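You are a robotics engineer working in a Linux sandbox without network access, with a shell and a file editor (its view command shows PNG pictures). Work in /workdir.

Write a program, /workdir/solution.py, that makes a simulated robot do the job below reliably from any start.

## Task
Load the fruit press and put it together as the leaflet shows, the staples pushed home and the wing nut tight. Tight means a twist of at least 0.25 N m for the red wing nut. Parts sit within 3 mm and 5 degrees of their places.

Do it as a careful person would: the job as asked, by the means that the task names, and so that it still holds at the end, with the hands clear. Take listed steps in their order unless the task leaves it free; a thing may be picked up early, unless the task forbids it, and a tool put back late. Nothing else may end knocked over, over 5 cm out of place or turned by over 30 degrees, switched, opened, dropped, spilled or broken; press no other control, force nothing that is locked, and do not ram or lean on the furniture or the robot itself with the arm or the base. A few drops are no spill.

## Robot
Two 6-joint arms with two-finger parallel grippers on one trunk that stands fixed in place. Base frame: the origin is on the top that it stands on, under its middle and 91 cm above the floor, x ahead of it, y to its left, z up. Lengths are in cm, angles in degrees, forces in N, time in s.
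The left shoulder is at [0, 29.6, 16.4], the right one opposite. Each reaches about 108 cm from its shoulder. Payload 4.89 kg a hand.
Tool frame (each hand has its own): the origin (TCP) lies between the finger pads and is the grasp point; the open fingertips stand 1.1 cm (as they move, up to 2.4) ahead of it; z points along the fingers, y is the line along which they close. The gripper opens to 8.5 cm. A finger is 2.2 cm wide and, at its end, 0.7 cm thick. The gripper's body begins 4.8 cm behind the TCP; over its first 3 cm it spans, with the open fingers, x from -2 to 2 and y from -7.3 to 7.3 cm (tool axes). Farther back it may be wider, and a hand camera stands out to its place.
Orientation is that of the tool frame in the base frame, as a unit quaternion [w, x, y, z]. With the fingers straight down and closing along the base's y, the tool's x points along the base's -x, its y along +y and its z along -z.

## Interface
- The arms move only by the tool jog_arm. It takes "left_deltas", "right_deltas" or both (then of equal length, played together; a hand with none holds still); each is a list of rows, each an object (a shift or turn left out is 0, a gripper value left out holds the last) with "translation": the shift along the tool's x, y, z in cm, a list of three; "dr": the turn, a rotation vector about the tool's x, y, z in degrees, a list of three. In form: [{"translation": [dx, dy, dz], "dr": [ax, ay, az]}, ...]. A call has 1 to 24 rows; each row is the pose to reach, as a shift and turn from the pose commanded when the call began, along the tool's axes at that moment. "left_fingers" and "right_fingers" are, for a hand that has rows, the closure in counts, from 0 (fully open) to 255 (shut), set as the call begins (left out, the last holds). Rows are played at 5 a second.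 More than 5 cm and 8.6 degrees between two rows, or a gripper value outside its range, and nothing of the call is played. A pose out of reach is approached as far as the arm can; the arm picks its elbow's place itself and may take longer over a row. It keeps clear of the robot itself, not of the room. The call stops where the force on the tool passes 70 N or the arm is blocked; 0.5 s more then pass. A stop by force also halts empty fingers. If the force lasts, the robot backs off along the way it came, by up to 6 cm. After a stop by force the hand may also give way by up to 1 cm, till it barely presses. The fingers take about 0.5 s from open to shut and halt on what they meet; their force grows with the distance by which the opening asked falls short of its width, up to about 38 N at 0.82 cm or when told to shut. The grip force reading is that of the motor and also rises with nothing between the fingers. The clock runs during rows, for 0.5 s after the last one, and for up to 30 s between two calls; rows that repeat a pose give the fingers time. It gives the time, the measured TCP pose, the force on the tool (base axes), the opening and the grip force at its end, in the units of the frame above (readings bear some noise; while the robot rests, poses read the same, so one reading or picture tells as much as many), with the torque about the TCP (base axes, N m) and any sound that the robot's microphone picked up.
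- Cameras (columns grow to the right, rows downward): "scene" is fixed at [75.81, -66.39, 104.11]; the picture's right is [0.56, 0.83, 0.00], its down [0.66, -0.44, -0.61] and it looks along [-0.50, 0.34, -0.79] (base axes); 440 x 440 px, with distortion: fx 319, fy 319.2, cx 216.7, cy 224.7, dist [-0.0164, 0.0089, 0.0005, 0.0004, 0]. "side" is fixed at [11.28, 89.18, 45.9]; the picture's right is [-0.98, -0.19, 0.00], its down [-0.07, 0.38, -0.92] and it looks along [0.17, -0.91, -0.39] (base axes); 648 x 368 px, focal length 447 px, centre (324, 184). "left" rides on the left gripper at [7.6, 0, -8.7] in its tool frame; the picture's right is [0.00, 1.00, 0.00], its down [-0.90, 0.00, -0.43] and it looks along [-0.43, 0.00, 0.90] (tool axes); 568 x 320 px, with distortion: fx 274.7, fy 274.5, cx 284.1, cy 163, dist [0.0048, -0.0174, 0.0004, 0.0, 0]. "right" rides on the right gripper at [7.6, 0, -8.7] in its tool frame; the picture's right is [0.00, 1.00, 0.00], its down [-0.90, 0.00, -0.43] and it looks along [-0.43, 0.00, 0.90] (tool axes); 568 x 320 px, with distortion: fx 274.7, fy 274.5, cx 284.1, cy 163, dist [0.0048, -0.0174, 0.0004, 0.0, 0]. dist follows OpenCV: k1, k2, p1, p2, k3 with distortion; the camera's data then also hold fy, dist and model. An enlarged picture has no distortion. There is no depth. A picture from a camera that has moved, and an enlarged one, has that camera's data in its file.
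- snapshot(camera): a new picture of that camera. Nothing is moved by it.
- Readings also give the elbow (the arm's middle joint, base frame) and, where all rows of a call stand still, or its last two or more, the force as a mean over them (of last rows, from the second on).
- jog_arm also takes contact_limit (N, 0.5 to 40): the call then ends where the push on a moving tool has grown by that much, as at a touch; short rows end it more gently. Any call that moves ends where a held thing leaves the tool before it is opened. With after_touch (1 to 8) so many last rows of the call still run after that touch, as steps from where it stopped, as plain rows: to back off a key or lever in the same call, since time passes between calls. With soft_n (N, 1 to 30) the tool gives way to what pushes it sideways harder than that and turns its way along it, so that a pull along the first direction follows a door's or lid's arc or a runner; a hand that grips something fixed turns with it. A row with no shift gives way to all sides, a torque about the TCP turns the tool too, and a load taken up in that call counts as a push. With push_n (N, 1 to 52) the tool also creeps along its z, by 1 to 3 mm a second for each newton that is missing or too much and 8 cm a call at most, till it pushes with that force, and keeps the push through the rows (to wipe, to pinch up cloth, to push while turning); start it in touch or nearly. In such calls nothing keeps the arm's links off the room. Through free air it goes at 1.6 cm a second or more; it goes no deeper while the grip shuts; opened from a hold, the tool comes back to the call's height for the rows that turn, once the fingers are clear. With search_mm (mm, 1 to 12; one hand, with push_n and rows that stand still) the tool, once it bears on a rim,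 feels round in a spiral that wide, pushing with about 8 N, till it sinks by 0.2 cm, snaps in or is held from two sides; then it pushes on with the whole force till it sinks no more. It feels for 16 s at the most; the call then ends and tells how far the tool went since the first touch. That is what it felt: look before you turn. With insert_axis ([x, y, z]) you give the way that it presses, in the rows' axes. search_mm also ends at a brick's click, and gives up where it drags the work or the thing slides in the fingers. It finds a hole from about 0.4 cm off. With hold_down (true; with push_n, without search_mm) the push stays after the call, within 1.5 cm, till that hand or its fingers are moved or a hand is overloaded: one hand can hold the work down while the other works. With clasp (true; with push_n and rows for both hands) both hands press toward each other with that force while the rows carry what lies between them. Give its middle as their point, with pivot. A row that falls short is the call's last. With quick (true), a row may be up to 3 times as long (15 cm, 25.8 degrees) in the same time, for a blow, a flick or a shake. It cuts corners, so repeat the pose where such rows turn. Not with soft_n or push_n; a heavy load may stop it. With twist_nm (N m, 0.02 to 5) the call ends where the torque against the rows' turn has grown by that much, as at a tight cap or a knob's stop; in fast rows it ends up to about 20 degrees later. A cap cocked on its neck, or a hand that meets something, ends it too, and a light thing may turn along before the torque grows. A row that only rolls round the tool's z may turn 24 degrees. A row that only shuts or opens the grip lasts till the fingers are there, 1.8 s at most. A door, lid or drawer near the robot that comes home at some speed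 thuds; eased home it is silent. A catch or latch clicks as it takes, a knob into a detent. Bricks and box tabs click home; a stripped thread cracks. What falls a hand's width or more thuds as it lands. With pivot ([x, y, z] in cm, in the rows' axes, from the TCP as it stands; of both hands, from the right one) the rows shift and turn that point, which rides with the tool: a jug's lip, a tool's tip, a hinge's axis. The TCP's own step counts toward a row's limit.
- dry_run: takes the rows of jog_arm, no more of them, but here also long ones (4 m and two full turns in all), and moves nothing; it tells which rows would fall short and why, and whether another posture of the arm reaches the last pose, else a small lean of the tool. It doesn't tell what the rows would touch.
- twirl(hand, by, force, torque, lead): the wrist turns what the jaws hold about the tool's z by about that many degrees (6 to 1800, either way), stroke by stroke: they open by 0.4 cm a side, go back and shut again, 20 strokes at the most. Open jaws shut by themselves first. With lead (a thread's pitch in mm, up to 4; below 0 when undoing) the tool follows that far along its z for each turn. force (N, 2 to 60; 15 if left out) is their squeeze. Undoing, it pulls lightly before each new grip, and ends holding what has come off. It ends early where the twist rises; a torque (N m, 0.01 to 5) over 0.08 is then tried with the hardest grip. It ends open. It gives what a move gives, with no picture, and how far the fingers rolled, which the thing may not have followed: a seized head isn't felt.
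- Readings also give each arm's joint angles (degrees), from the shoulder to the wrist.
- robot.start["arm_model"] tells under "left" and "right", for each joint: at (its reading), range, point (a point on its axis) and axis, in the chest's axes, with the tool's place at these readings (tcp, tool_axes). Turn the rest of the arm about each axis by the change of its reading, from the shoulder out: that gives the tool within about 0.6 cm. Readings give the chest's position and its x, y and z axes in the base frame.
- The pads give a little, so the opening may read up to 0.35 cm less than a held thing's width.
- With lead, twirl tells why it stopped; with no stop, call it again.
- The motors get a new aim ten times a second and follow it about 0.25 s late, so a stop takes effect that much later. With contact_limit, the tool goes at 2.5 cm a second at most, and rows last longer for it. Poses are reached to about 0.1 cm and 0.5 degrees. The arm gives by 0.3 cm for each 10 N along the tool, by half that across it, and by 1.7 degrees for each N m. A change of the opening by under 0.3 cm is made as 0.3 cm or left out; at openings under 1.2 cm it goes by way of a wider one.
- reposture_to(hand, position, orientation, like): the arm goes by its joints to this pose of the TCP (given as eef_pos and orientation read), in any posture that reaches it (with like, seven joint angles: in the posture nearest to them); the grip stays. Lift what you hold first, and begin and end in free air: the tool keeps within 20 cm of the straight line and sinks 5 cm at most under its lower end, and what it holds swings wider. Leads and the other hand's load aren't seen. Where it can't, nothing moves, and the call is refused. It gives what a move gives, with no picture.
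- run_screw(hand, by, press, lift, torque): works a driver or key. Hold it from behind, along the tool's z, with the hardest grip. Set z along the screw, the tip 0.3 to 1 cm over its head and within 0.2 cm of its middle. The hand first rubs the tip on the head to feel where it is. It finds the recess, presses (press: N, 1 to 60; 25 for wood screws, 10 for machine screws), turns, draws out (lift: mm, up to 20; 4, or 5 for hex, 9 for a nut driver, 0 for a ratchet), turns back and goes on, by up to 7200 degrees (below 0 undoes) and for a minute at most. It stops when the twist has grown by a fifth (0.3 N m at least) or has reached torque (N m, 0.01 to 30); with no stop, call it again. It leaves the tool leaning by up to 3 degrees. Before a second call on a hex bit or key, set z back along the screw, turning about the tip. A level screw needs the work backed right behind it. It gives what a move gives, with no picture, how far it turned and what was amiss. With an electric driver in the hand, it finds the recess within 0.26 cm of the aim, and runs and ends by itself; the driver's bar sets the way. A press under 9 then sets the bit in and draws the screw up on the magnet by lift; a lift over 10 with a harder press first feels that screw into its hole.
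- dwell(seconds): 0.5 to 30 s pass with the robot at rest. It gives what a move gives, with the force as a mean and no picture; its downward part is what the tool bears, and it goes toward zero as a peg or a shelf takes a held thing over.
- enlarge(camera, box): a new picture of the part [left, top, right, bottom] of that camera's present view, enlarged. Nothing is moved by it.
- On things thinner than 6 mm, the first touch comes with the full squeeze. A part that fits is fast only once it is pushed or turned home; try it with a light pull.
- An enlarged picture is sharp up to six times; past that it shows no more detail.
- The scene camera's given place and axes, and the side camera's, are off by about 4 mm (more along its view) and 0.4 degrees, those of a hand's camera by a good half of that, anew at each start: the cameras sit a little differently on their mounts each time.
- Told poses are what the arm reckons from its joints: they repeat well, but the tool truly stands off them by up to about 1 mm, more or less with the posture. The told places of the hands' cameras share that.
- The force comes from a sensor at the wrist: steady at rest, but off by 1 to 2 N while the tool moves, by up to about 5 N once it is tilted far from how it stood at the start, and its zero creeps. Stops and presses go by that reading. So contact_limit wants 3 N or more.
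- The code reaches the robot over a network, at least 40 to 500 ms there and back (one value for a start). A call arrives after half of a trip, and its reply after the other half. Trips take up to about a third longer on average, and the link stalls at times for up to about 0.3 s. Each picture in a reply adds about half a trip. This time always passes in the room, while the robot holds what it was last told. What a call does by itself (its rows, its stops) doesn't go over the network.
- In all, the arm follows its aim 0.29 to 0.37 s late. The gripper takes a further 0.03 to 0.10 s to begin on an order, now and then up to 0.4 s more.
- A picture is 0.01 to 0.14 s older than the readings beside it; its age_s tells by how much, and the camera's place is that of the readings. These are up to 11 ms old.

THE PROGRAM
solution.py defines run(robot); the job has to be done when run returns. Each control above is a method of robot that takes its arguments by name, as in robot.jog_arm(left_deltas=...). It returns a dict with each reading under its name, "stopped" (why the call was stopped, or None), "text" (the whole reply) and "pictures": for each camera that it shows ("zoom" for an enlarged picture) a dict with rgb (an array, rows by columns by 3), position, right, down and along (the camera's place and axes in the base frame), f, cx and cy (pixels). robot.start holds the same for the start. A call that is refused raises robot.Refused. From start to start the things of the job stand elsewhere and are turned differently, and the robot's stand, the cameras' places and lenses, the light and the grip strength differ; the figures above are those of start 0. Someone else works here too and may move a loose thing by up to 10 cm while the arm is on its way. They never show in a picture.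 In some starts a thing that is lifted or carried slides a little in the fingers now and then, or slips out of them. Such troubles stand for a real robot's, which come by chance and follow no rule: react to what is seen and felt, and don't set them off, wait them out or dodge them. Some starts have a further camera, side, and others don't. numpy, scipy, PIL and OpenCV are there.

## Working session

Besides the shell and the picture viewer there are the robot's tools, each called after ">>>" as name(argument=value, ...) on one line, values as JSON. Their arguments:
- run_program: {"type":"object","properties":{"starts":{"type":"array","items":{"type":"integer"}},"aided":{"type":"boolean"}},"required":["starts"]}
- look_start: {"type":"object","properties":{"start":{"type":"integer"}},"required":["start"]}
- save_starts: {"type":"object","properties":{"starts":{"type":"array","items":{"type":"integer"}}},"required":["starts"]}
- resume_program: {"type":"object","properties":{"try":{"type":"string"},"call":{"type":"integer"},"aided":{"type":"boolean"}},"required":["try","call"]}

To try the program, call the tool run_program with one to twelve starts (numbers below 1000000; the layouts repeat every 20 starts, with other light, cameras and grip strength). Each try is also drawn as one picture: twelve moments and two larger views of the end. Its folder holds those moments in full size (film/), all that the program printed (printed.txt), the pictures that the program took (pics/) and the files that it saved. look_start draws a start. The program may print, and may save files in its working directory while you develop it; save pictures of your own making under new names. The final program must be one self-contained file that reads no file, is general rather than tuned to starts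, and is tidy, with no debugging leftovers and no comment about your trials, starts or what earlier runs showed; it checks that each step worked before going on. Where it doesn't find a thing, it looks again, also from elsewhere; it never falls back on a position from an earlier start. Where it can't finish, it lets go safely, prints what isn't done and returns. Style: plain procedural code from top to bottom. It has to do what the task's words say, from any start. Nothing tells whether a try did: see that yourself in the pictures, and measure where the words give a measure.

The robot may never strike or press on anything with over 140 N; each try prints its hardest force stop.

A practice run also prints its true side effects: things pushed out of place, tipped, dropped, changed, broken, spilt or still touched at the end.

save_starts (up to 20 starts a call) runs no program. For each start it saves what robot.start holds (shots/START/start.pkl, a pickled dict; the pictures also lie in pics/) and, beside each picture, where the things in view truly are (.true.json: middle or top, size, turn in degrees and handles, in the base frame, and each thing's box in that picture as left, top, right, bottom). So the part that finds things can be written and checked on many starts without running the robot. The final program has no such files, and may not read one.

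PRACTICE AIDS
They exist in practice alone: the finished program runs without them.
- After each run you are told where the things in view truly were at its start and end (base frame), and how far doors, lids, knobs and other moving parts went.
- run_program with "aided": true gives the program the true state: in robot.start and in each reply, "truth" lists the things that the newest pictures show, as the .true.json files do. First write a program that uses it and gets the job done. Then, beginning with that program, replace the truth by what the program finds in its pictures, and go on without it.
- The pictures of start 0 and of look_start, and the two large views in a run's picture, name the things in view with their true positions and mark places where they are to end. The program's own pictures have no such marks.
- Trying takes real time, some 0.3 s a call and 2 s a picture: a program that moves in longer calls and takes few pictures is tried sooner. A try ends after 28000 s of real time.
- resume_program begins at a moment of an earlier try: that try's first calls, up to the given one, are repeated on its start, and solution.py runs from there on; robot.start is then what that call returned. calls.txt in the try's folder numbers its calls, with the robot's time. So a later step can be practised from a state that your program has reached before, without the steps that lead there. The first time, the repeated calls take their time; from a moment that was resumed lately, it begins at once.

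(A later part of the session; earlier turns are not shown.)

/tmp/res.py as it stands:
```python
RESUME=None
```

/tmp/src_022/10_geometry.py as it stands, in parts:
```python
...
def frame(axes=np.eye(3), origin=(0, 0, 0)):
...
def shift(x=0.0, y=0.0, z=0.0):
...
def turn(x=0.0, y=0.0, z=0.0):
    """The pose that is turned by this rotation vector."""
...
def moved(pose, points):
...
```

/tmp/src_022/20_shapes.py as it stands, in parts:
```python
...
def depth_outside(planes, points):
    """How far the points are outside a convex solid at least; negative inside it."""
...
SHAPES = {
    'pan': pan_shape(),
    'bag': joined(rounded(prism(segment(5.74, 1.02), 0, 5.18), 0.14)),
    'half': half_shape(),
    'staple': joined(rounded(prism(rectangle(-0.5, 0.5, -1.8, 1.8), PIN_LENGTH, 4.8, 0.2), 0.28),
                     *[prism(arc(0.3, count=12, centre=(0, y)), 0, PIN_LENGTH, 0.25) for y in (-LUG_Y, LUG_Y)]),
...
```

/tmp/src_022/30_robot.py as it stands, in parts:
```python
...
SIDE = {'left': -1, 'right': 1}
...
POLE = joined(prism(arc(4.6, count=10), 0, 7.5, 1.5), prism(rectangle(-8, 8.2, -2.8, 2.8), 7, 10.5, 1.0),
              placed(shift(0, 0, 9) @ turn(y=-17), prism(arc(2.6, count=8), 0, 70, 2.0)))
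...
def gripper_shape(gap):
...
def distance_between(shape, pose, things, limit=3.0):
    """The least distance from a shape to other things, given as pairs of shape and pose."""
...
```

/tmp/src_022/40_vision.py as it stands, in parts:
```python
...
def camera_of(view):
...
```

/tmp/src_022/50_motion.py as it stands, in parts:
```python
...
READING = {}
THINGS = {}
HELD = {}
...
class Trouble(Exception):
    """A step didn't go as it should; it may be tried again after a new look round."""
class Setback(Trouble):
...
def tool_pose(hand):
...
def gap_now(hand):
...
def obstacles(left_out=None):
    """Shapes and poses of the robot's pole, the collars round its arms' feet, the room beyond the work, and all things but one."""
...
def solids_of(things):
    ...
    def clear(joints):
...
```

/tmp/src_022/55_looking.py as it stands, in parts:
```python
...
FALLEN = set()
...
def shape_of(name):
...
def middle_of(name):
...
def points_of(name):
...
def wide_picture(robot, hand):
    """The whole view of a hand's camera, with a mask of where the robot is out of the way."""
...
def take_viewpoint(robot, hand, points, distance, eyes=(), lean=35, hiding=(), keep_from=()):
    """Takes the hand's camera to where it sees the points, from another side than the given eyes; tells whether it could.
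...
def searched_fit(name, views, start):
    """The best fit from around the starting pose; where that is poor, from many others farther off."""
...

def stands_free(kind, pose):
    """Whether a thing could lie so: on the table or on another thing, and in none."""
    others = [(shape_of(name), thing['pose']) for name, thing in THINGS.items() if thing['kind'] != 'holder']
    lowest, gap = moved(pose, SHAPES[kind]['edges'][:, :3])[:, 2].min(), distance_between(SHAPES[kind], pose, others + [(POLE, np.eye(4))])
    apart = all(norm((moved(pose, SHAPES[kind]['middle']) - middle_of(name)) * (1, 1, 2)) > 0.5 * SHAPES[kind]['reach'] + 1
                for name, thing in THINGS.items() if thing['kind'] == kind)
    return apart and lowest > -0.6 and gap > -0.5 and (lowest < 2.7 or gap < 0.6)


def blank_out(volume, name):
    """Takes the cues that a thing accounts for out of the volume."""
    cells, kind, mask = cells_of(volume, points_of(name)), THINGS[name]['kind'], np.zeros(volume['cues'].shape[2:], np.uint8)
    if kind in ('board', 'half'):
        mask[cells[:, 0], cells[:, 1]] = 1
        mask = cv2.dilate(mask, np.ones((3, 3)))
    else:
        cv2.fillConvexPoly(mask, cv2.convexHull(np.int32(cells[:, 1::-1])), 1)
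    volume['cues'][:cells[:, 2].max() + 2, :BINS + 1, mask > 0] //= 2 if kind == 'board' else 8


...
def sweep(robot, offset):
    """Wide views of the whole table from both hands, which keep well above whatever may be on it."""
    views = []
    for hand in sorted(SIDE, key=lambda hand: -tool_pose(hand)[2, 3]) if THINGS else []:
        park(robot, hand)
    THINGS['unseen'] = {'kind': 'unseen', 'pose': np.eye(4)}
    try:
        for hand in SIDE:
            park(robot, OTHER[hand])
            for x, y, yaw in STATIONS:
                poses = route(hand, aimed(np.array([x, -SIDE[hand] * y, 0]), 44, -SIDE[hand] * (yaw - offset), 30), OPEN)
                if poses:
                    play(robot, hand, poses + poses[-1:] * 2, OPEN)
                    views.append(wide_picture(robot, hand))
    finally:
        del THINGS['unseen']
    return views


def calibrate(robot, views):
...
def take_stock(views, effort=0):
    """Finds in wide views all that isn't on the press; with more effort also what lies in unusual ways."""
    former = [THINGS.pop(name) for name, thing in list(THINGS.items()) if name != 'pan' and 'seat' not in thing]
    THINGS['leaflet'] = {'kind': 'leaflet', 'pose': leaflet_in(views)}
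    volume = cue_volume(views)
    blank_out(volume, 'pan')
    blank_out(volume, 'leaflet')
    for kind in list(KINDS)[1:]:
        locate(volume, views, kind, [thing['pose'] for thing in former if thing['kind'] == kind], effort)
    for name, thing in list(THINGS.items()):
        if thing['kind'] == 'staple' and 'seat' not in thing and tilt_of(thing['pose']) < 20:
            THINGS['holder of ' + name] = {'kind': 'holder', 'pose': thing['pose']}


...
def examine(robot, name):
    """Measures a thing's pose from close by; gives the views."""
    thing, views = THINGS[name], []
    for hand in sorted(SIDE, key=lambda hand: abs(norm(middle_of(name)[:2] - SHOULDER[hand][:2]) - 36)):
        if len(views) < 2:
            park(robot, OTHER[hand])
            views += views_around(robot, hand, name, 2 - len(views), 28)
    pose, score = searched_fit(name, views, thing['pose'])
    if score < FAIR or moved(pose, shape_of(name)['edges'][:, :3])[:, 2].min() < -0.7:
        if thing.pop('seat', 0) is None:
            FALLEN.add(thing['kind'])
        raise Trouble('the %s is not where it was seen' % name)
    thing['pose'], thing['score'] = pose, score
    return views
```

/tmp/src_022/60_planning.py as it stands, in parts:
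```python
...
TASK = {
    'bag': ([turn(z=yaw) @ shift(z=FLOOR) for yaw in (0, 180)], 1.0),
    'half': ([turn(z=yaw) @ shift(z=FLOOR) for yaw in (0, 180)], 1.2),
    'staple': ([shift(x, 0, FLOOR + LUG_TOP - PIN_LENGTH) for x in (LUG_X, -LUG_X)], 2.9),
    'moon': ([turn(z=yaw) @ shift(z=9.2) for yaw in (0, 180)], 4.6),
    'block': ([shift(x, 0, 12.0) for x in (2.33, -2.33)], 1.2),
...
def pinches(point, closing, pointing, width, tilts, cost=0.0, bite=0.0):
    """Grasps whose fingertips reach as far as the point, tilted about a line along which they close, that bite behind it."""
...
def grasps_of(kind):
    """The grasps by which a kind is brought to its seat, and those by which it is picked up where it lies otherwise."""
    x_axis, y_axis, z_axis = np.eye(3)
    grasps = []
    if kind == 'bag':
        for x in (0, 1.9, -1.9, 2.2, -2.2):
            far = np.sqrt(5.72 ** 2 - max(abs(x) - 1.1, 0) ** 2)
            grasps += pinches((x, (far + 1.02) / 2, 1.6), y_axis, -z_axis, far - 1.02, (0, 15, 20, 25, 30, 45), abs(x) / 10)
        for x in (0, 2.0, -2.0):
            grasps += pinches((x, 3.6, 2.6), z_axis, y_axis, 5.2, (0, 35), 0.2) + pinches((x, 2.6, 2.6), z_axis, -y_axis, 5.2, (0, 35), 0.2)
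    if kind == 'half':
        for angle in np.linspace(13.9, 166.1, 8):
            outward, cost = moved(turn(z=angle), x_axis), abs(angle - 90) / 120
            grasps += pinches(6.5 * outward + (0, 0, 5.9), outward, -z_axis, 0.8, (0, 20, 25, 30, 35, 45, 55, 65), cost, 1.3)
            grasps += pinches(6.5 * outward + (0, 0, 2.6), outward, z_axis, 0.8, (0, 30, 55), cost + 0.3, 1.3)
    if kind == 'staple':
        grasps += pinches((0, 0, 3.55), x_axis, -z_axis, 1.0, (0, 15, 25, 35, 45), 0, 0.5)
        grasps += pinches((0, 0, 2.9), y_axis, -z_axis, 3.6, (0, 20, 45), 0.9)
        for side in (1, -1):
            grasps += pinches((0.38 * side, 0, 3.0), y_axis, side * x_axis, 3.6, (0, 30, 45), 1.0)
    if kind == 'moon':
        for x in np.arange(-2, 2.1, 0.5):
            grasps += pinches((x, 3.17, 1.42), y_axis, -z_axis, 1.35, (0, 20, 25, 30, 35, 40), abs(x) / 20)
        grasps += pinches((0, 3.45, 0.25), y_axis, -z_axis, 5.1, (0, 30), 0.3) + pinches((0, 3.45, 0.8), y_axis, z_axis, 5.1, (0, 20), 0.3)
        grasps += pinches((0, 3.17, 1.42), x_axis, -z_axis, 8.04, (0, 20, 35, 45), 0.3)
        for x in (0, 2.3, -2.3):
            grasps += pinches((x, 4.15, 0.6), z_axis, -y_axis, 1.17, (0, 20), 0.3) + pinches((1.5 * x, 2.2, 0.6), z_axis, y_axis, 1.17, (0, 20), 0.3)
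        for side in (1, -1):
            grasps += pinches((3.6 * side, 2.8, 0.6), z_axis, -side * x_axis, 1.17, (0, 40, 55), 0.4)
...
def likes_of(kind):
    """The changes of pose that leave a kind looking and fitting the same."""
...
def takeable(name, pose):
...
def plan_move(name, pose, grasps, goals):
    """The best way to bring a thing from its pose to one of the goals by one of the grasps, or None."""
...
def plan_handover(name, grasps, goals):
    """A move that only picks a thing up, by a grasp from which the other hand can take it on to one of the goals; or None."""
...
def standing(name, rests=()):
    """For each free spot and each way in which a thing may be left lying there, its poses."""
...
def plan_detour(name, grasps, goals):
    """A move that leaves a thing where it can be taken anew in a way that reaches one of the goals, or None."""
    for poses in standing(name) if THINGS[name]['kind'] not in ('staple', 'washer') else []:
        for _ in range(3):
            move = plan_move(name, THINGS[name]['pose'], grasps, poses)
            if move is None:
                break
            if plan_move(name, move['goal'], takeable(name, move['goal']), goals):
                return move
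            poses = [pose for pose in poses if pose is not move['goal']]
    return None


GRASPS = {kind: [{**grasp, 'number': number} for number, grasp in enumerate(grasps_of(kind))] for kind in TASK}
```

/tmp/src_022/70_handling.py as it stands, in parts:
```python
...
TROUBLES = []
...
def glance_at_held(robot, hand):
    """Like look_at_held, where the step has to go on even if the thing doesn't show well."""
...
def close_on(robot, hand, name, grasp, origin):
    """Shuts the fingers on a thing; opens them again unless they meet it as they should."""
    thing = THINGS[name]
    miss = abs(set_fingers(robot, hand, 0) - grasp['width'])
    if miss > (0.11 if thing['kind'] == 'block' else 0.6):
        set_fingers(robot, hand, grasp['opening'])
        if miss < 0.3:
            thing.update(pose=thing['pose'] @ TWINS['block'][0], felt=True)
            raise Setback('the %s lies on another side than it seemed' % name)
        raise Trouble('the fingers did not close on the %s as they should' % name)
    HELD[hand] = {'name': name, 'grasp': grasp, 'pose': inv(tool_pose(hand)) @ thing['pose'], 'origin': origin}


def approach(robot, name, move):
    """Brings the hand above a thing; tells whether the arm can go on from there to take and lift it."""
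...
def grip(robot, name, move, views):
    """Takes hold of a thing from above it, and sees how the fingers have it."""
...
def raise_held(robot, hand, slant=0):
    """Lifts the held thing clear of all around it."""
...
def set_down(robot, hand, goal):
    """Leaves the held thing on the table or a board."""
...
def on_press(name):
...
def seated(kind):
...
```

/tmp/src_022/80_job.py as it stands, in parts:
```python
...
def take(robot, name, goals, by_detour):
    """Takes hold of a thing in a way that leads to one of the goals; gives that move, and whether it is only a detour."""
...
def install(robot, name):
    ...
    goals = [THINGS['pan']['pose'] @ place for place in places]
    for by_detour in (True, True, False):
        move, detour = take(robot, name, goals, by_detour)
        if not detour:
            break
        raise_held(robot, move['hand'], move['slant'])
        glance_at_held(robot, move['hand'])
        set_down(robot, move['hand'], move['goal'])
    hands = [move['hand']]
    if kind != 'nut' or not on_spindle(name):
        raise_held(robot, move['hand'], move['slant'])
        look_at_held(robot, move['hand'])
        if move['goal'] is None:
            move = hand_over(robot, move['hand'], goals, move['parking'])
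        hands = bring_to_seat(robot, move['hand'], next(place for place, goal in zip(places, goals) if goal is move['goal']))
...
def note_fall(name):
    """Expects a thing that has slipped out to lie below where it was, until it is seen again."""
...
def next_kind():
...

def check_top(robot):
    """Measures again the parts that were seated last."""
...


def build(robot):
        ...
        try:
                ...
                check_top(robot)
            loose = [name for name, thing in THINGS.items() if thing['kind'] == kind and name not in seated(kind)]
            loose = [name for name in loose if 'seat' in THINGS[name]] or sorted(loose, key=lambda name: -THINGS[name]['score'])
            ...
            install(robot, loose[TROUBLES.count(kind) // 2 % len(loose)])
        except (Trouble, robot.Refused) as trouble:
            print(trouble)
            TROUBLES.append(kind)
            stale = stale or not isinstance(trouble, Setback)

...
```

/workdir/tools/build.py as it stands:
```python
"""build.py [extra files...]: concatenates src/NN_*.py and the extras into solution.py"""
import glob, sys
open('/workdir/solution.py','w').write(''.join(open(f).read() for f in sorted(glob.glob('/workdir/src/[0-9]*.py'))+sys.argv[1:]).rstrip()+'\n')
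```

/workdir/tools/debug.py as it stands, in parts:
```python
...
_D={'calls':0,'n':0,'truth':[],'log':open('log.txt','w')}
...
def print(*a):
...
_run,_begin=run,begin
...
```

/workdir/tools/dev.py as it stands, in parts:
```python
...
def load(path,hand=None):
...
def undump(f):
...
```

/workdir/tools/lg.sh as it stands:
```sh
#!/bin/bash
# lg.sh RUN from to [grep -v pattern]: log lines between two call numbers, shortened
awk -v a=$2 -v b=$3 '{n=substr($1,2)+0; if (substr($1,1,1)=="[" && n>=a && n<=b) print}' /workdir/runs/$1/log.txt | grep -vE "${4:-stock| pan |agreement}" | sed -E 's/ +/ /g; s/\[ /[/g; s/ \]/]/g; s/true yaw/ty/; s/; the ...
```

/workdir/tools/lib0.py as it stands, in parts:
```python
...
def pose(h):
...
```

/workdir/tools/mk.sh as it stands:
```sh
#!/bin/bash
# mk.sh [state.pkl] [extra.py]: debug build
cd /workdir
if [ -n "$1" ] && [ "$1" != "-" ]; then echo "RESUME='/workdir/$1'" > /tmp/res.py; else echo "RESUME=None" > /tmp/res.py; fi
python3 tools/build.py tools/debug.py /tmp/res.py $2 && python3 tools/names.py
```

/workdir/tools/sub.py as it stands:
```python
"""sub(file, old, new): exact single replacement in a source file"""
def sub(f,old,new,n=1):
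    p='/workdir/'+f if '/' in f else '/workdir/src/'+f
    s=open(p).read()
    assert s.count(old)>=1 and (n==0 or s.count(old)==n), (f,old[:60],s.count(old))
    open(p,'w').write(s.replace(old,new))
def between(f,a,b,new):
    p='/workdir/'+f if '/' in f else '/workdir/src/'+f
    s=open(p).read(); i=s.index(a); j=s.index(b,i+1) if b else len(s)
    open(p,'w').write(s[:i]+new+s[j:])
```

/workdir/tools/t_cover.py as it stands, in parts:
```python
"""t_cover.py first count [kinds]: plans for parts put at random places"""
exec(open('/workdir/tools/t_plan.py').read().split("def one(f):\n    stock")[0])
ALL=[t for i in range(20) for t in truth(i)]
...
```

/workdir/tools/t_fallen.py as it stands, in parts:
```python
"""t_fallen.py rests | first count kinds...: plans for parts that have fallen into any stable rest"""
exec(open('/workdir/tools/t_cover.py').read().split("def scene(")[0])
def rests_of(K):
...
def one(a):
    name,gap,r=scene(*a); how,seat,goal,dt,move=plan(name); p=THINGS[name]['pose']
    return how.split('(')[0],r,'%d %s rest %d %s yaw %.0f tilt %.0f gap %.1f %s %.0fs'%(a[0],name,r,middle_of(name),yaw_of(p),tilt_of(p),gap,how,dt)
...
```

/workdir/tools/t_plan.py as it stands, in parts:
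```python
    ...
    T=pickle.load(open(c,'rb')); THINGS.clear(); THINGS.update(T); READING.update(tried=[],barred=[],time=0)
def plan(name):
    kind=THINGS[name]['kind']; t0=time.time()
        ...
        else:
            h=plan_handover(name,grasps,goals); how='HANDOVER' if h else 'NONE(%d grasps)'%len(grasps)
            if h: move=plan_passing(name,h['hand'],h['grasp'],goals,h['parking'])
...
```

```bash
cd /workdir && python3 - <<'E'
import sys; sys.path.insert(0,'tools')
from sub import *
between('55_looking.py','def stands_free(','def blank_out(','''def stands_free(kind, pose):
    """Whether a thing could lie so: on the table or on another thing, and in none."""
    others = [(shape_of(name), thing['pose']) for name, thing in THINGS.items() if (kind, thing['kind']) != ('staple', 'holder')]
    others, points = others + [(POLE, np.eye(4))], moved(pose, SHAPES[kind]['edges'][:, :3])
    lowest, gap = points[:, 2].min(), distance_between(SHAPES[kind], pose, others)
    parts = solids_of([(shape, place) for shape, place in others if shape is not SHAPES['board']])
    buried = np.any([depth_outside(planes, points) < -0.15 for planes in parts], 0).mean()
    apart = all(norm((moved(pose, SHAPES[kind]['middle']) - middle_of(name)) * (1, 1, 2)) > 0.5 * SHAPES[kind]['reach'] + 1
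                for name, thing in THINGS.items() if thing['kind'] == kind)
    return apart and buried < 0.1 and lowest > -0.6 and gap > -0.5 and (lowest < 2.7 or gap < 0.6)


''')
sub('55_looking.py',"""    \"\"\"Wide views of the whole table from both hands, which keep well above whatever may be on it.\"\"\"
    views = []""","""    \"\"\"Wide views of the whole table from both hands, which keep well above whatever may be on it; after a fall, also of the press.\"\"\"
    views, eyes = [], []""")
sub('55_looking.py',"""                    views.append(wide_picture(robot, hand))
    finally:""","""                    views.append(wide_picture(robot, hand))
            for _ in range(4 if FALLEN else 0):
                if take_viewpoint(robot, hand, points_of('pan') + (0, 0, 3), 36, eyes, 30):
                    views.append(wide_picture(robot, hand))
                    eyes.append(camera_of(views[-1])[:3, 3])
    finally:""")
sub('55_looking.py',"if name != 'pan' and 'seat' not in thing]","if name != 'pan' and not {'seat', 'lasting'} & set(thing)]")
sub('55_looking.py',"""    thing['pose'], thing['score'] = pose, score
    return views""","""    thing['pose'], thing['score'] = pose, score
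    if THINGS.pop('holder of ' + name, None):
        THINGS['holder at %.0f, %.0f' % tuple(pose[:2, 3])] = {'kind': 'holder', 'pose': pose, 'lasting': True}
    return views""")
sub('60_planning.py',"""        for side in (1, -1):
            grasps += pinches((0.38 * side, 0, 3.0), y_axis, side * x_axis, 3.6, (0, 30, 45), 1.0)
""","""        grasps += pinches((0, 0, 3.9), x_axis, z_axis, 1.0, (0, 25), 1.2)
        for side in (1, -1):
            flat = pinches((0.38 * side, 0, 3.0), y_axis, side * x_axis, 3.6, (0, 30, 45), 1.0)
            grasps += flat + pinches((0, -0.3 * side, 3.6), x_axis, side * y_axis, 1.0, (0, 15, 30), 1.2)
            grasps += [{**grasp, 'pose': turn(z=askew) @ grasp['pose'], 'settled': grasp['pose'], 'cost': 2} for grasp in flat for askew in (-20, 20)]
""")
sub('60_planning.py','''    """The grasps by which a kind is brought to its seat, and those by which it is picked up where it lies otherwise."""''',
'''    """The grasps by which a kind is brought to its seat, and those by which it is picked up where it lies otherwise.

    A grasp that comes in askew has the pose into which the thing settles as the fingers shut.
    """''')
sub('60_planning.py',"""GRASPS = {kind""",'''def plan_clearing(name, grasps):
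    """A move that only takes a thing to a free spot, to lie there in a usual way or else as it does now; or None."""
    choices = [*standing(name), *standing(name, [frame(THINGS[name]['pose'][:3, :3])])]
    return next(filter(None, (plan_move(name, THINGS[name]['pose'], grasps, poses) for poses in choices)), None)


GRASPS = {kind''')
sub('70_handling.py',"""    HELD[hand] = {'name': name, 'grasp': grasp, 'pose': inv(tool_pose(hand)) @ thing['pose'], 'origin': origin}""",
"""    settled = {**grasp, 'pose': grasp.get('settled', grasp['pose'])}
    HELD[hand] = {'name': name, 'grasp': settled, 'pose': inv(tool_pose(hand)) @ thing['pose'], 'origin': origin}""")
E
sed -n '/^def take(/,/^def put_aside/p' src/80_job.py | head -5
```

```text
def take(robot, name, goals, by_detour):
    """Takes hold of a thing in a way that leads to one of the goals; gives that move, and whether it is only a detour."""
    views = examine(robot, name)
    grasps = takeable(name, THINGS[name]['pose'])
    READING['barred'].clear()
```

```bash
cd /workdir && python3 - <<'E'
import sys; sys.path.insert(0,'tools')
from sub import *
sub('60_planning.py',"""            if plan_move(name, move['goal'], takeable(name, move['goal']), goals):
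                return move
""","""            if plan_move(name, move['goal'], takeable(name, move['goal']), goals):
                return {**move, 'detour': True}
""")
between('60_planning.py','def plan_clearing(','GRASPS = {kind','''def plan_clearing(name, grasps):
    """A move that only takes a thing to a free spot, to lie there in a usual way or else as it does now; or None."""
    for poses in [*standing(name), *standing(name, [frame(THINGS[name]['pose'][:3, :3])])]:
        move = plan_move(name, THINGS[name]['pose'], grasps, poses)
        if move:
            return {**move, 'detour': True}
    return None


def plan(name, grasps, goals, by_detour):
    """The most direct move towards one of the goals; failing that, or with no goals, one to open ground."""
    move = goals and (plan_move(name, THINGS[name]['pose'], grasps, goals) or by_detour and plan_detour(name, grasps, goals)
                      or plan_handover(name, grasps, goals))
    return move or by_detour and plan_clearing(name, grasps)


''')
between('80_job.py','def take(robot','    hands = [move','''def take(robot, name, goals, by_detour):
    """Takes hold of a thing in a way that leads to one of the goals; gives that move."""
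    views = examine(robot, name)
    grasps = takeable(name, THINGS[name]['pose'])
    READING['barred'].clear()
    for _ in range(24):
        move = plan(name, grasps, goals, by_detour)
        if not move:
            break
        if approach(robot, name, move):
            grip(robot, name, move, views)
            return move
        READING['barred'].append((move['hand'], move['grasp']['number']))
    raise Trouble('there is no way to take the %s' % name)


def install(robot, name):
    """Brings one part to a free seat of its kind; before its turn, only out of the way."""
    kind = THINGS[name]['kind']
    taken = [THINGS[other]['seat'] for other in seated(kind)]
    places = [seat @ like for number, seat in enumerate(TASK[kind][0]) if number not in taken for like in likes_of(kind)]
    goals = [THINGS['pan']['pose'] @ place for place in places if kind == next_kind()]
    for by_detour in (True, True, False):
        move = take(robot, name, goals, by_detour)
        if 'detour' not in move:
            break
        raise_held(robot, move['hand'], move['slant'])
        glance_at_held(robot, move['hand'])
        set_down(robot, move['hand'], move['goal'])
        if not goals:
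            return
''')
between('80_job.py',"            loose = [name for name, thing in THINGS.items() if thing['kind'] == kind","        except (Trouble, robot.Refused) as trouble:\n            print(trouble)\n            TROUBLES","""            install(robot, next_part(kind))
""")
sub('80_job.py','''def check_top(robot):''','''def next_part(kind):
    """The part to take next. What lies astray on the press comes first; after a fall, so does the find that is least sure."""
    astray = sorted((name for name, thing in THINGS.items() if thing.get('seat', 0) is None), key=lambda name: -middle_of(name)[2])
    loose = [name for name, thing in THINGS.items() if thing['kind'] == kind and 'seat' not in thing]
    choices = astray or sorted(loose, key=lambda name: THINGS[name]['score'], reverse=kind not in FALLEN)
    if not choices:
        raise Trouble('a %s is not to be seen' % kind)
    return choices[TROUBLES.count(kind) // 2 % len(choices)]


def check_top(robot):''')
sub('tools/t_plan.py','def plan(name)','def plan_test(name)'); sub('tools/t_plan.py','=plan(name)','=plan_test(name)')
sub('tools/t_plan.py',"how='HANDOVER' if h else 'NONE(%d grasps)'%len(grasps)","how='HANDOVER' if h else 'CLEAR' if plan_clearing(name,grasps) else 'NONE(%d grasps)'%len(grasps)")
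sub('tools/t_cover.py','=plan(name)','=plan_test(name)'); sub('tools/t_fallen.py','=plan(name)','=plan_test(name)')
E
python3 tools/t_stuck.py runs/022_start106/f438_examine.pkl runs/022_start115/f503_examine.pkl runs/022_start117/f558_examine.pkl runs/022_start119/f728_examine.pkl
```

```text
runs/022_start106/f438_examine.pkl staple 1 [14.66 29.91  1.06] score 0.75 axes z [-0.92  0.38  0.03] takeable 0
 move False detour False handover False clear False 0s
runs/022_start115/f503_examine.pkl staple 1 [37.35 -4.28 10.64] score 0.72 axes z [-0.47 -0.87  0.13] takeable 0
 move False detour False handover False clear False 0s
runs/022_start117/f558_examine.pkl staple 2 [34.89 -5.01 10.97] score 0.68 axes z [-0.01  1.    0.01] takeable 4
   89 -0.49 [ 0.01 -0.01 -1.  ] ['3.0', '3.0']
   88 -0.49 [ 0.01 -0.01 -1.  ] ['3.0', '3.0']
   90 -0.82 [-0.25 -0.01 -0.97] ['3.0', '3.0']
   91 -0.82 [-0.25 -0.01 -0.97] ['3.0', '3.0']
 move False detour False handover False clear True 1s
runs/022_start119/f728_examine.pkl staple 2 [38.47  1.65 10.91] score 0.71 axes z [-0.01  1.    0.02] takeable 0
 move False detour False handover False clear False 0s
```

```bash
cd /workdir && cat > /tmp/t.py <<'E'
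exec(open('/workdir/tools/dev.py').read())
for f in sys.argv[1:]:
    d=undump(f); name=d['name']; READING.update(tried=[],barred=[])
    pose,score=searched_fit(name,d['views'],THINGS[name]['pose']); THINGS[name]['pose']=pose
    print(f,'press',on_press(name)[:3,3],moved(on_press(name),(0,0,3.5)),on_press(name)[:3,2]); out=[]
    names=['pole','beyond','c1','c2']+[n for n in THINGS if n!=name]; O=obstacles(name)
    for g in GRASPS['staple']:
        tool=pose@g['pose']
        if tool[2,2]>-0.35: continue
        sh=gripper_shape(g['width']+1.0); r=[(distance_between(sh,tool,[o]),n) for o,n in zip(O,names)]+[(moved(tool,sh['edges'][:,:3])[:,2].min(),'table'),(distance_between(sh,tool,[(SHAPES['staple'],pose)]),'self')]
        r.sort(); out.append((r[0][0],g['number'],tool[:3,2].round(1),[('%.2f %s'%x) for x in r[:2]]))
    for o in sorted(out,key=lambda o:-o[0])[:10:2]: print('  ',o[1:])
E
python3 /tmp/t.py runs/022_start106/f438_examine.pkl runs/022_start115/f503_examine.pkl runs/022_start119/f728_examine.pkl
```

```text
runs/022_start106/f438_examine.pkl press [-28.85 -16.29   0.99] [-25.39 -16.8    1.1 ] [ 0.99 -0.15  0.03]
   (40, array([ 0.4,  0.4, -0.8]), ['-0.16 table', '0.50 self'])
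   (42, array([ 0.4,  0.6, -0.7]), ['-0.17 table', '0.50 self'])
   (66, array([ 0.1,  0.5, -0.9]), ['-0.22 board 1', '0.34 self'])
   (70, array([ 0.1,  0.7, -0.7]), ['-0.25 board 1', '0.37 self'])
   (62, array([ 0., -0., -1.]), ['-0.28 board 1', '0.36 self'])
runs/022_start115/f503_examine.pkl press [ 3.68  3.24 10.34] [ 2.22  0.09 10.78] [-0.42 -0.9   0.12]
   (16, array([ 0.4, -0.6, -0.7]), ['-0.55 pan', '-0.54 half 2'])
   (67, array([ 0.6,  0.3, -0.7]), ['-0.59 pan', '-0.56 half 2'])
   (44, array([ 0.2, -0.5, -0.8]), ['-0.64 pan', '0.50 self'])
   (51, array([-0.5, -0.3, -0.8]), ['-0.65 pan', '0.36 half 1'])
   (52, array([-0.7, -0.1, -0.7]), ['-0.67 pan', '-0.22 half 1'])
runs/022_start119/f728_examine.pkl press [ 3.22  0.21 10.86] [ 3.15  3.71 10.93] [-0.02  1.    0.02]
   (92, array([-0.5, -0. , -0.9]), ['-0.43 half 1', '0.50 self'])
   (90, array([-0.2, -0. , -1. ]), ['-0.53 half 1', '0.50 self'])
   (88, array([ 0., -0., -1.]), ['-0.56 half 1', '0.50 self'])
   (86, array([ 0.3,  0. , -1. ]), ['-0.59 pan', '-0.44 half 1'])
   (4, array([-0.9, -0.1, -0.4]), ['-0.59 half 1', '0.50 self'])
```

```bash
cd /workdir && python3 - <<'E'
import sys; sys.path.insert(0,'tools')
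from sub import *
between('60_planning.py',"            flat = pinches((0.38","    if kind == 'moon':","""            for depth, cost in ((0.38, 1.0), (0.05, 2.0)):
                grasps += pinches((depth * side, 0, 3.0), y_axis, side * x_axis, 3.6, (0, 30, 45), cost)
            for height, width, cost in ((3.6, 1.0, 1.2), (2.4, 1.0, 1.6), (0.8, 0.6, 2.0)):
                grasps += pinches((0, -0.4 * side, height), x_axis, side * y_axis, width, (0, 15, 30, 45), cost)
""")
sub('60_planning.py','''where it lies otherwise.

    A grasp that comes in askew has the pose into which the thing settles as the fingers shut.
    """''','''where it lies otherwise."""''')
sub('70_handling.py',"""    settled = {**grasp, 'pose': grasp.get('settled', grasp['pose'])}
    HELD[hand] = {'name': name, 'grasp': settled,""","""    HELD[hand] = {'name': name, 'grasp': grasp,""")
E
python3 tools/t_stuck.py runs/022_start106/f438_examine.pkl runs/022_start115/f503_examine.pkl runs/022_start117/f558_examine.pkl runs/022_start119/f728_examine.pkl; python3 /tmp/t.py runs/022_start106/f438_examine.pkl runs/022_start115/f503_examine.pkl runs/022_start119/f728_examine.pkl
```

```text
runs/022_start106/f438_examine.pkl staple 1 [14.66 29.91  1.06] score 0.75 axes z [-0.92  0.38  0.03] takeable 4
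   50 -1.59 [ 0.4   0.42 -0.81] ['-9.0', '-9.0']
   51 -1.59 [ 0.4   0.42 -0.81] ['-9.0', '-0.6']
   52 -1.87 [ 0.37  0.64 -0.67] ['0.9', '-9.0']
   53 -1.87 [ 0.37  0.64 -0.67] ['-9.0', '-9.0']
 move True detour False handover False clear True 1s
runs/022_start115/f503_examine.pkl staple 1 [37.35 -4.28 10.64] score 0.72 axes z [-0.47 -0.87  0.13] takeable 2
   88 -1.53 [-0.3  -0.38 -0.87] ['3.0', '3.0']
   89 -1.53 [-0.3  -0.38 -0.87] ['-9.0', '3.0']
 move False detour False handover True clear True 2s
runs/022_start117/f558_examine.pkl staple 2 [34.89 -5.01 10.97] score 0.68 axes z [-0.01  1.    0.01] takeable 10
   122 -0.49 [ 0.01 -0.01 -1.  ] ['3.0', '3.0']
   123 -0.49 [ 0.01 -0.01 -1.  ] ['3.0', '3.0']
   124 -0.72 [-0.25 -0.01 -0.97] ['3.0', '3.0']
   125 -0.72 [-0.25 -0.01 -0.97] ['3.0', '3.0']
   138 -0.99 [-0.25 -0.01 -0.97] ['3.0', '3.0']
   139 -0.99 [-0.25 -0.01 -0.97] ['3.0', '3.0']
   140 -0.99 [-0.49 -0.01 -0.87] ['3.0', '3.0']
   141 -0.99 [-0.49 -0.01 -0.87] ['3.0', '3.0']
   142 -1.06 [-0.7  -0.01 -0.71] ['3.0', '3.0']
   143 -1.06 [-0.7  -0.01 -0.71] ['3.0', '3.0']
 move False detour False handover True clear True 3s
runs/022_start119/f728_examine.pkl staple 2 [38.47  1.65 10.91] score 0.71 axes z [-0.01  1.    0.02] takeable 6
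   154 -1.55 [-0.48 -0.04 -0.88] ['3.0', '3.0']
   155 -1.55 [-0.48 -0.04 -0.88] ['3.0', '3.0']
   156 -1.72 [-0.69 -0.06 -0.72] ['3.0', '3.0']
   157 -1.72 [-0.69 -0.06 -0.72] ['3.0', '3.0']
   144 -1.84 [ 0.72  0.04 -0.69] ['3.0', '3.0']
   145 -1.84 [ 0.72  0.04 -0.69] ['3.0', '3.0']
 move False detour False handover True clear True 2s
runs/022_start106/f438_examine.pkl press [-28.85 -16.29   0.99] [-25.39 -16.8    1.1 ] [ 0.99 -0.15  0.03]
   (50, array([ 0.4,  0.4, -0.8]), ['0.15 table', '0.50 self'])
   (52, array([ 0.4,  0.6, -0.7]), ['0.13 table', '0.50 self'])
   (40, array([ 0.4,  0.4, -0.8]), ['-0.16 table', '0.50 self'])
   (42, array([ 0.4,  0.6, -0.7]), ['-0.17 table', '0.50 self'])
   (48, array([ 0.4, -0.1, -0.9]), ['-0.21 c1', '-0.01 table'])
runs/022_start115/f503_examine.pkl press [ 3.68  3.24 10.34] [ 2.22  0.09 10.78] [-0.42 -0.9   0.12]
   (88, array([-0.3, -0.4, -0.9]), ['0.17 half 1', '0.30 self'])
   (74, array([-0.3, -0.4, -0.9]), ['0.08 pan', '0.50 self'])
   (76, array([-0.5, -0.3, -0.8]), ['-0.00 half 1', '0.24 pan'])
   (90, array([-0.5, -0.3, -0.8]), ['-0.01 half 1', '0.31 self'])
   (86, array([-0.1, -0.5, -0.9]), ['-0.07 pan', '0.30 self'])
runs/022_start119/f728_examine.pkl press [ 3.22  0.21 10.86] [ 3.15  3.71 10.93] [-0.02  1.    0.02]
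   (154, array([-0.5, -0. , -0.9]), ['0.30 self', '0.38 half 1'])
   (156, array([-0.7, -0.1, -0.7]), ['0.28 half 1', '0.30 self'])
   (144, array([ 0.7,  0. , -0.7]), ['0.16 pan', '0.50 self'])
   (136, array([ 0., -0., -1.]), ['-0.21 half 1', '0.06 pan'])
   (138, array([-0.2, -0. , -1. ]), ['-0.23 half 1', '0.50 self'])
```

```bash
cd /workdir && cat > tools/x_fall.py <<'E'


# ---- practice only: resumes just after a fall, and stops when that kind is seated
_begin2,_nk=begin,next_kind
def begin(robot):
    _begin2(robot)
    hand=min(SIDE,key=lambda h:gap_now(h)); THINGS[FALL]['pose']=shift(*tool_pose(hand)[:3,3]-(0,0,2))@shift(*-shape_of(FALL)['middle'])
    note_fall(FALL); TROUBLES.append(THINGS[FALL]['kind']); _D['tops']=1; _D['kind']=THINGS[FALL]['kind']
def next_kind():
    k=_nk(); return k if k and list(TASK).index(k)<=list(TASK).index(_D['kind']) else None
E
cat > tools/mkfall.sh <<'E'
#!/bin/bash
# mkfall.sh RUN call 'name'
cd /workdir
S=$(ls runs/$1/state*.pkl | sed -E 's/.*state([0-9]+).pkl/\1/' | sort -n | awk -v c=$2 '$1<c{l=$1} END{print l}')
(echo "FALL='$3'"; cat tools/x_fall.py) > /tmp/xf.py
tools/mk.sh runs/$1/state$S.pkl /tmp/xf.py; echo state $S
E
chmod +x tools/mkfall.sh; grep -E " fall " runs/022_start{101,103,115,119}/log.txt | cut -c1-70; sed -n '173,177p' runs/022_start101/calls.txt | cut -c1-150; tools/mkfall.sh 022_start101 175 'half 1'
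```

```text
runs/022_start101/log.txt:[175 415s] fall half 1 [38.23  4.81 13.17] y
runs/022_start103/log.txt:[92 242s] fall bag 1 [39.84 -3.02 21.42] yaw
runs/022_start103/log.txt:[312 693s] fall half 2 [38.96  5.99 13.16] y
runs/022_start103/log.txt:[583 1274s] fall moon 2 [35.08 -6.29 15.06] 
runs/022_start103/log.txt:[710 1553s] fall block 1 [34.97 -0.44 20.08]
runs/022_start115/log.txt:[224 529s] fall half 2 [49.87 32.77  5.06] y
runs/022_start115/log.txt:[293 709s] fall half 2 [34.61  2.29 13.22] y
runs/022_start115/log.txt:[437 1058s] fall staple 1 [36.06 -8.82 13.41
runs/022_start119/log.txt:[177 424s] fall bag 2 [32.96 -0.51  7.92] ya
runs/022_start119/log.txt:[355 826s] fall half 1 [38.68 10.12 13.27] y
runs/022_start119/log.txt:[677 1527s] fall staple 2 [35.42  1.5  11.44
173 411.2 s jog_arm
174 413.0 s dwell
175 414.6 s jog_arm
176 419.2 s jog_arm
177 420.4 s dwell
state 154
```

>>> resume_program(try="022_start101", call=175, aided=true)

```text
start 101: the program ran to its end; ended at 415 s after 0 calls; force stops 0; side effects: none; picture: runs/023_start101/film.png
truly, at the start (base frame, cm): fruit press pan middle [37.7, 0.3, 9.5], turned -89.0 degrees; press basket half middle [51.5, 34.4, 5.1], turned -123.0 degrees; basket staple middle [25.4, 34.9, 4.0], turned -92.0 degrees; apple pulp bag middle [15.7, -8.5, 2.6], turned 50.0 degrees; half moon board middle [42.8, -19.6, 2.6], turned -154.0 degrees; pressing block middle [46.9, 18.7, 2.4], turned -10.0 degrees; press basket half middle [34.4, 30.1, 5.5], turned -92.0 degrees; basket staple middle [25.6, 39.9, 4.0], turned -92.0 degrees; apple pulp bag middle [38.9, -49.9, 2.6], turned 179.0 degrees; half moon board middle [14.3, -25.0, 1.4], turned -87.0 degrees; pressing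 block middle [22.9, 19.4, 2.4], turned 34.0 degrees; pressure plate middle [21.8, -41.3, 2.4], turned 179.0 degrees; brass thrust washer middle [33.0, -41.9, 2.2], turned -92.0 degrees; red wing nut middle [33.3, -35.1, 2.7], turned -2.0 degrees; fruit press leaflet middle [62.7, -0.1, 13.3], turned -93.0 degrees; dark press board middle [34.9, -31.5, 1.6], turned -92.0 degrees
truly, at the end (base frame, cm): fruit press pan middle [37.7, 0.3, 9.5], turned -89.0 degrees; press basket half middle [39.2, 3.8, 12.8], turned 68.0 degrees; basket staple middle [25.4, 34.9, 4.0], turned -92.0 degrees; apple pulp bag middle [42.3, 0.4, 6.6], turned -89.0 degrees; half moon board middle [42.8, -19.6, 2.6], turned -154.0 degrees; pressing block middle [46.9, 18.7, 2.4], turned -10.0 degrees; press basket half middle [34.4, 30.1, 5.5], turned -92.0 degrees; basket staple middle [25.6, 39.9, 4.0], turned -92.0 degrees; apple pulp bag middle [35.4, 0.4, 6.6], turned 88.0 degrees; half moon board middle [14.3, -25.0, 1.4], turned -87.0 degrees; pressing block middle [22.9, 19.4, 2.4], turned 34.0 degrees; pressure plate middle [21.8, -41.3, 2.4], turned 179.0 degrees; brass thrust washer middle [33.0, -41.9, 2.2], turned -92.0 degrees; red wing nut middle [33.3, -35.1, 2.7], turned -2.0 degrees; fruit press leaflet middle [62.7, -0.1, 13.3], turned -93.0 degrees; beech press board middle [35.2, 30.0, 1.9], turned -92.0 degrees
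truly, parts that move: island near top drawer slides from 0 (shut) to 482 (open) mm: 0 at the start, 0 to 0 on the way, 0 at the end
Traceback (most recent call last):
  File "solution.py", line 2245, in run
    try: _run(_Proxy(robot))
         ~~~~^^^^^^^^^^^^^^^
  File "solution.py", line 2134, in run
    begin(robot)
    ~~~~~^^^^^^^
  File "solution.py", line 2267, in begin
    _begin2(robot)
    ~~~~~~~^^^^^^^
  File "solution.py", line 2241, in begin
    _begin(robot)
    ~~~~~~^^^^^^^
  File "solution.py", line 916, in begin
    shot = robot.start['pictures'][hand]
           ~~~~~~~~~~~~~~~~~~~~~~~^^^^^^
KeyError: 'left'
```

```bash
cd /workdir && python3 - <<'E'
import sys; sys.path.insert(0,'tools')
from sub import *
sub('tools/debug.py',"""def begin(robot):
    _begin(robot)
""","""def begin(robot):
    if RESUME:
        robot.start={'arm_model':_pk.load(open('/workdir/shots/0/start.pkl','rb'))['arm_model'],**robot.start,'pictures':{h:robot.snapshot(camera=h)['pictures'][h] for h in SIDE}}
    _begin(robot)
""")
E
tools/mkfall.sh 022_start101 175 'half 1'
```

```text
state 154
```

>>> resume_program(try="022_start101", call=175, aided=true)

```text
start 101: the program ran to its end; ended at 1327 s after 416 calls; force stops 0; side effects: none; picture: runs/024_start101/film.png
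truly, at the start (base frame, cm): fruit press pan middle [37.7, 0.3, 9.5], turned -89.0 degrees; press basket half middle [51.5, 34.4, 5.1], turned -123.0 degrees; basket staple middle [25.4, 34.9, 4.0], turned -92.0 degrees; apple pulp bag middle [15.7, -8.5, 2.6], turned 50.0 degrees; half moon board middle [42.8, -19.6, 2.6], turned -154.0 degrees; pressing block middle [46.9, 18.7, 2.4], turned -10.0 degrees; press basket half middle [34.4, 30.1, 5.5], turned -92.0 degrees; basket staple middle [25.6, 39.9, 4.0], turned -92.0 degrees; apple pulp bag middle [38.9, -49.9, 2.6], turned 179.0 degrees; half moon board middle [14.3, -25.0, 1.4], turned -87.0 degrees; pressing block middle [22.9, 19.4, 2.4], turned 34.0 degrees; pressure plate middle [21.8, -41.3, 2.4], turned 179.0 degrees; brass thrust washer middle [33.0, -41.9, 2.2], turned -92.0 degrees; red wing nut middle [33.3, -35.1, 2.7], turned -2.0 degrees; fruit press leaflet middle [62.7, -0.1, 13.3], turned -93.0 degrees; dark press board middle [34.9, -31.5, 1.6], turned -92.0 degrees
truly, at the end (base frame, cm): fruit press pan middle [37.7, 0.3, 9.5], turned -89.0 degrees; press basket half middle [35.3, 0.3, 8.3], turned 91.0 degrees; basket staple middle [25.4, 34.9, 4.0], turned -92.0 degrees; apple pulp bag middle [42.3, 0.4, 6.6], turned -89.0 degrees; half moon board middle [42.8, -19.6, 2.6], turned -154.0 degrees; pressing block middle [46.9, 18.7, 2.4], turned -10.0 degrees; press basket half middle [42.6, 0.3, 8.3], turned -90.0 degrees; basket staple middle [25.6, 39.9, 4.0], turned -92.0 degrees; apple pulp bag middle [35.6, 0.2, 6.6], turned 90.0 degrees; half moon board middle [14.3, -25.0, 1.4], turned -87.0 degrees; pressing block middle [22.9, 19.4, 2.4], turned 34.0 degrees; pressure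 plate middle [21.8, -41.3, 2.4], turned 179.0 degrees; brass thrust washer middle [33.0, -41.9, 2.2], turned -92.0 degrees; red wing nut middle [33.3, -35.1, 2.7], turned -2.0 degrees
truly, parts that move: island near top drawer slides from 0 (shut) to 482 (open) mm: 0 at the start, 0 to 0 on the way, 0 at the end
[278] the bag 1 does not sit well
[369] a half is not to be seen
[568] not done: staple, moon, block, plate, washer, nut
```

```bash
cd /workdir; tools/lg.sh 024_start101 150 600 "stock (pan|board|leaf|wash|nut|moon|stap|plate|block|hold)| pan |SHORT|state|held|grip view" 170 | head -60
```

```text
[154 415s] fall half 1 [35.54 3.92 13.26] yaw 0.0 tilt 0.0 | err [-3.66 0.12 0.46] ty 68 tilt 17
[212 526s] stock bag 1 0.76 [35.66 0.18 6.55] yaw 90.4 tilt 0.8 | err [0.26 -0.22 -0.05] ty 88 tilt 0
[212 526s] stock bag 2 0.68 [42.42 0.34 6.52] yaw -89.5 tilt 2.1 | err [0.12 -0.06 -0.08] ty -89 tilt 0
[212 526s] stock half 1 0.33 [34.38 30.03 5.46] yaw -92.0 tilt 0.4 | err [-0.02 -0.07 -0.04] ty -92 tilt 0
[270 668s] stock bag 1 0.76 [35.66 0.18 6.55] yaw 90.4 tilt 0.8 | err [0.26 -0.22 -0.05] ty 88 tilt 0
[270 668s] stock bag 2 0.68 [42.42 0.34 6.52] yaw -89.5 tilt 2.1 | err [0.12 -0.06 -0.08] ty -89 tilt 0
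[270 668s] stock half 1 0.37 [34.36 30. 5.43] yaw -92.3 tilt 0.1 | err [-0.04 -0.1 -0.07] ty -92 tilt 0
[278 709s] poor fit bag 1 0.51 [35.38 0.17 6.63] yaw 88.6 tilt 1.6 | err [-0.02 -0.23 0.03] ty 88 tilt 0
[278 709s] seat bag 1 0.51 BAD off [0.27 0.04 2.28 1.63] [-0.05 -0.24 4.04] [35.38 0.17 6.63] yaw 88.6 tilt 1.6 | err [-0.02 -0.23 0.03] ty 88 tilt 0
[278 709s] PRINT the bag 1 does not sit well
[283 724s] poor fit bag 1 0.51 [35.39 0.35 6.81] yaw 87.7 tilt 1.5 | err [-0.01 -0.05 0.21] ty 88 tilt 0
[283 724s] examine bag 1 2 0.51 [35.39 0.35 6.81] yaw 87.7 tilt 1.5 | err [-0.01 -0.05 0.21] ty 88 tilt 0
[289 740s] take bag 1 right 60 tip [-2.2 3.32 1.88] no 96 tilt 15 open 5.6 room 2.1 slant 0
[293 746s] closed 4.64
[315 788s] touch 0.01 [-0.1 -0.3 -1.9]
[317 788s] seat bag 1 0.75 ok off [0.03 0.01 0.13 0.24] [0.01 0.03 4.02] [35.49 0.3 6.6] yaw 90.7 tilt 0.2 | err [-0.11 -0. -0.1] ty 91 tilt 0
[323 793s] seat bag 1 0.78 ok off [0.03 0.04 0.44 0.29] [0.05 0. 3.94] [35.48 0.27 6.55] yaw 90.4 tilt 0.3 | err [-0.12 0.07 -0.05] ty 90 tilt 0
[332 813s] examine half 1 2 0.69 [34.38 29.96 5.45] yaw -92.5 tilt 0.1 | err [-0.02 -0.14 -0.05] ty -92 tilt 0
[334 819s] take half 1 left 60 tip [1.86 6.26 6.45] no 128 tilt 30 open 2.6 room 3.0 slant 0
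[338 826s] closed 0.86
[360 867s] touch 0.04 [0.1 1.1 -0.4]
[362 867s] seat half 1 0.71 ok off [0.04 0.06 0.4 0.23] [-0.02 -0.05 4.06] [42.73 0.28 8.31] yaw -89.6 tilt 0.2 | err [0.13 -0.02 0.01] ty -90 tilt 1
[369 874s] seat half 1 0.76 ok off [0.08 0.1 0.55 0.15] [0.02 0.04 3.9] [42.69 0.16 8.15] yaw -89.7 tilt 0.1 | err [0.09 -0.14 -0.15] ty -90 tilt 0
[369 874s] PRINT a half is not to be seen
[429 992s] stock bag 1 0.78 [35.59 0.1 6.55] yaw 90.4 tilt 0.3 | err [-0.01 -0.1 -0.05] ty 90 tilt 0
[429 992s] stock bag 2 0.68 [42.38 0.23 6.52] yaw -89.5 tilt 2.1 | err [0.08 -0.17 -0.08] ty -89 tilt 0
[429 992s] stock half 1 0.76 [42.69 0.16 8.15] yaw -89.7 tilt 0.1 | err [0.09 -0.14 -0.15] ty -90 tilt 0
[490 1139s] stock bag 1 0.78 [35.59 0.1 6.55] yaw 90.4 tilt 0.3 | err [-0.01 -0.1 -0.05] ty 90 tilt 0
[490 1139s] stock bag 2 0.68 [42.38 0.23 6.52] yaw -89.5 tilt 2.1 | err [0.08 -0.17 -0.08] ty -89 tilt 0
[490 1139s] stock half 1 0.76 [42.69 0.16 8.15] yaw -89.7 tilt 0.1 | err [0.09 -0.14 -0.15] ty -90 tilt 0
[490 1139s] stock half 2 0.33 [28.82 14.26 4.89] yaw -59.4 tilt 170.7 | err [0.02 -0.04 0.09] ty 12 tilt 170
[498 1178s] seat half 1 0.75 ok off [0.08 0.07 0.62 0.11] [0.03 0.04 3.92] [42.67 0.07 8.18] yaw -89.8 tilt 0.1 | err [0.07 -0.23 -0.12] ty -90 tilt 0
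[506 1197s] examine half 2 2 0.69 [28.9 14.22 4.81] yaw -54.2 tilt 171.1 | err [0.1 -0.08 0.01] ty 12 tilt 170
[506 1197s] detour half 2 None
[506 1197s] passing half 2 left 154 (180, array([42.59, 20.06, 26.19]), array([-0.72, -0.7 , 0.01]), array([0.59, 0.63, -0.5]))
[509 1208s] take half 2 left 60 tip [1.23 6.38 2.6] no 154 tilt 9 open 2.6 room 3.0 slant 0
[513 1216s] closed 0.66
[518 1224s] passing half 2 left 154 (180, array([42.59, 20.06, 26.19]), array([-0.71, -0.7 , -0.]), array([0.59, 0.63, -0.5]))
[529 1254s] closed 0.86
[553 1300s] touch 0.04 [0.2 0.1 -0.8]
[555 1300s] seat half 2 0.76 ok off [0.07 0.05 0.07 0.38] [0.08 -0.06 3.93] [35.1 0.21 8.2] yaw 90.8 tilt 0.4 | err [-0.2 0.01 -0.1] ty 91 tilt 1
[562 1307s] seat half 2 0.74 ok off [0.05 0.08 0.11 0.3] [-0.04 0. 3.94] [35.14 0.29 8.17] yaw 90.7 tilt 0.3 | err [-0.16 -0.01 -0.13] ty 91 tilt 0
[568 1327s] PRINT not done: staple, moon, block, plate, washer, nut
[568 1327s] cpu 851 rss 386
```

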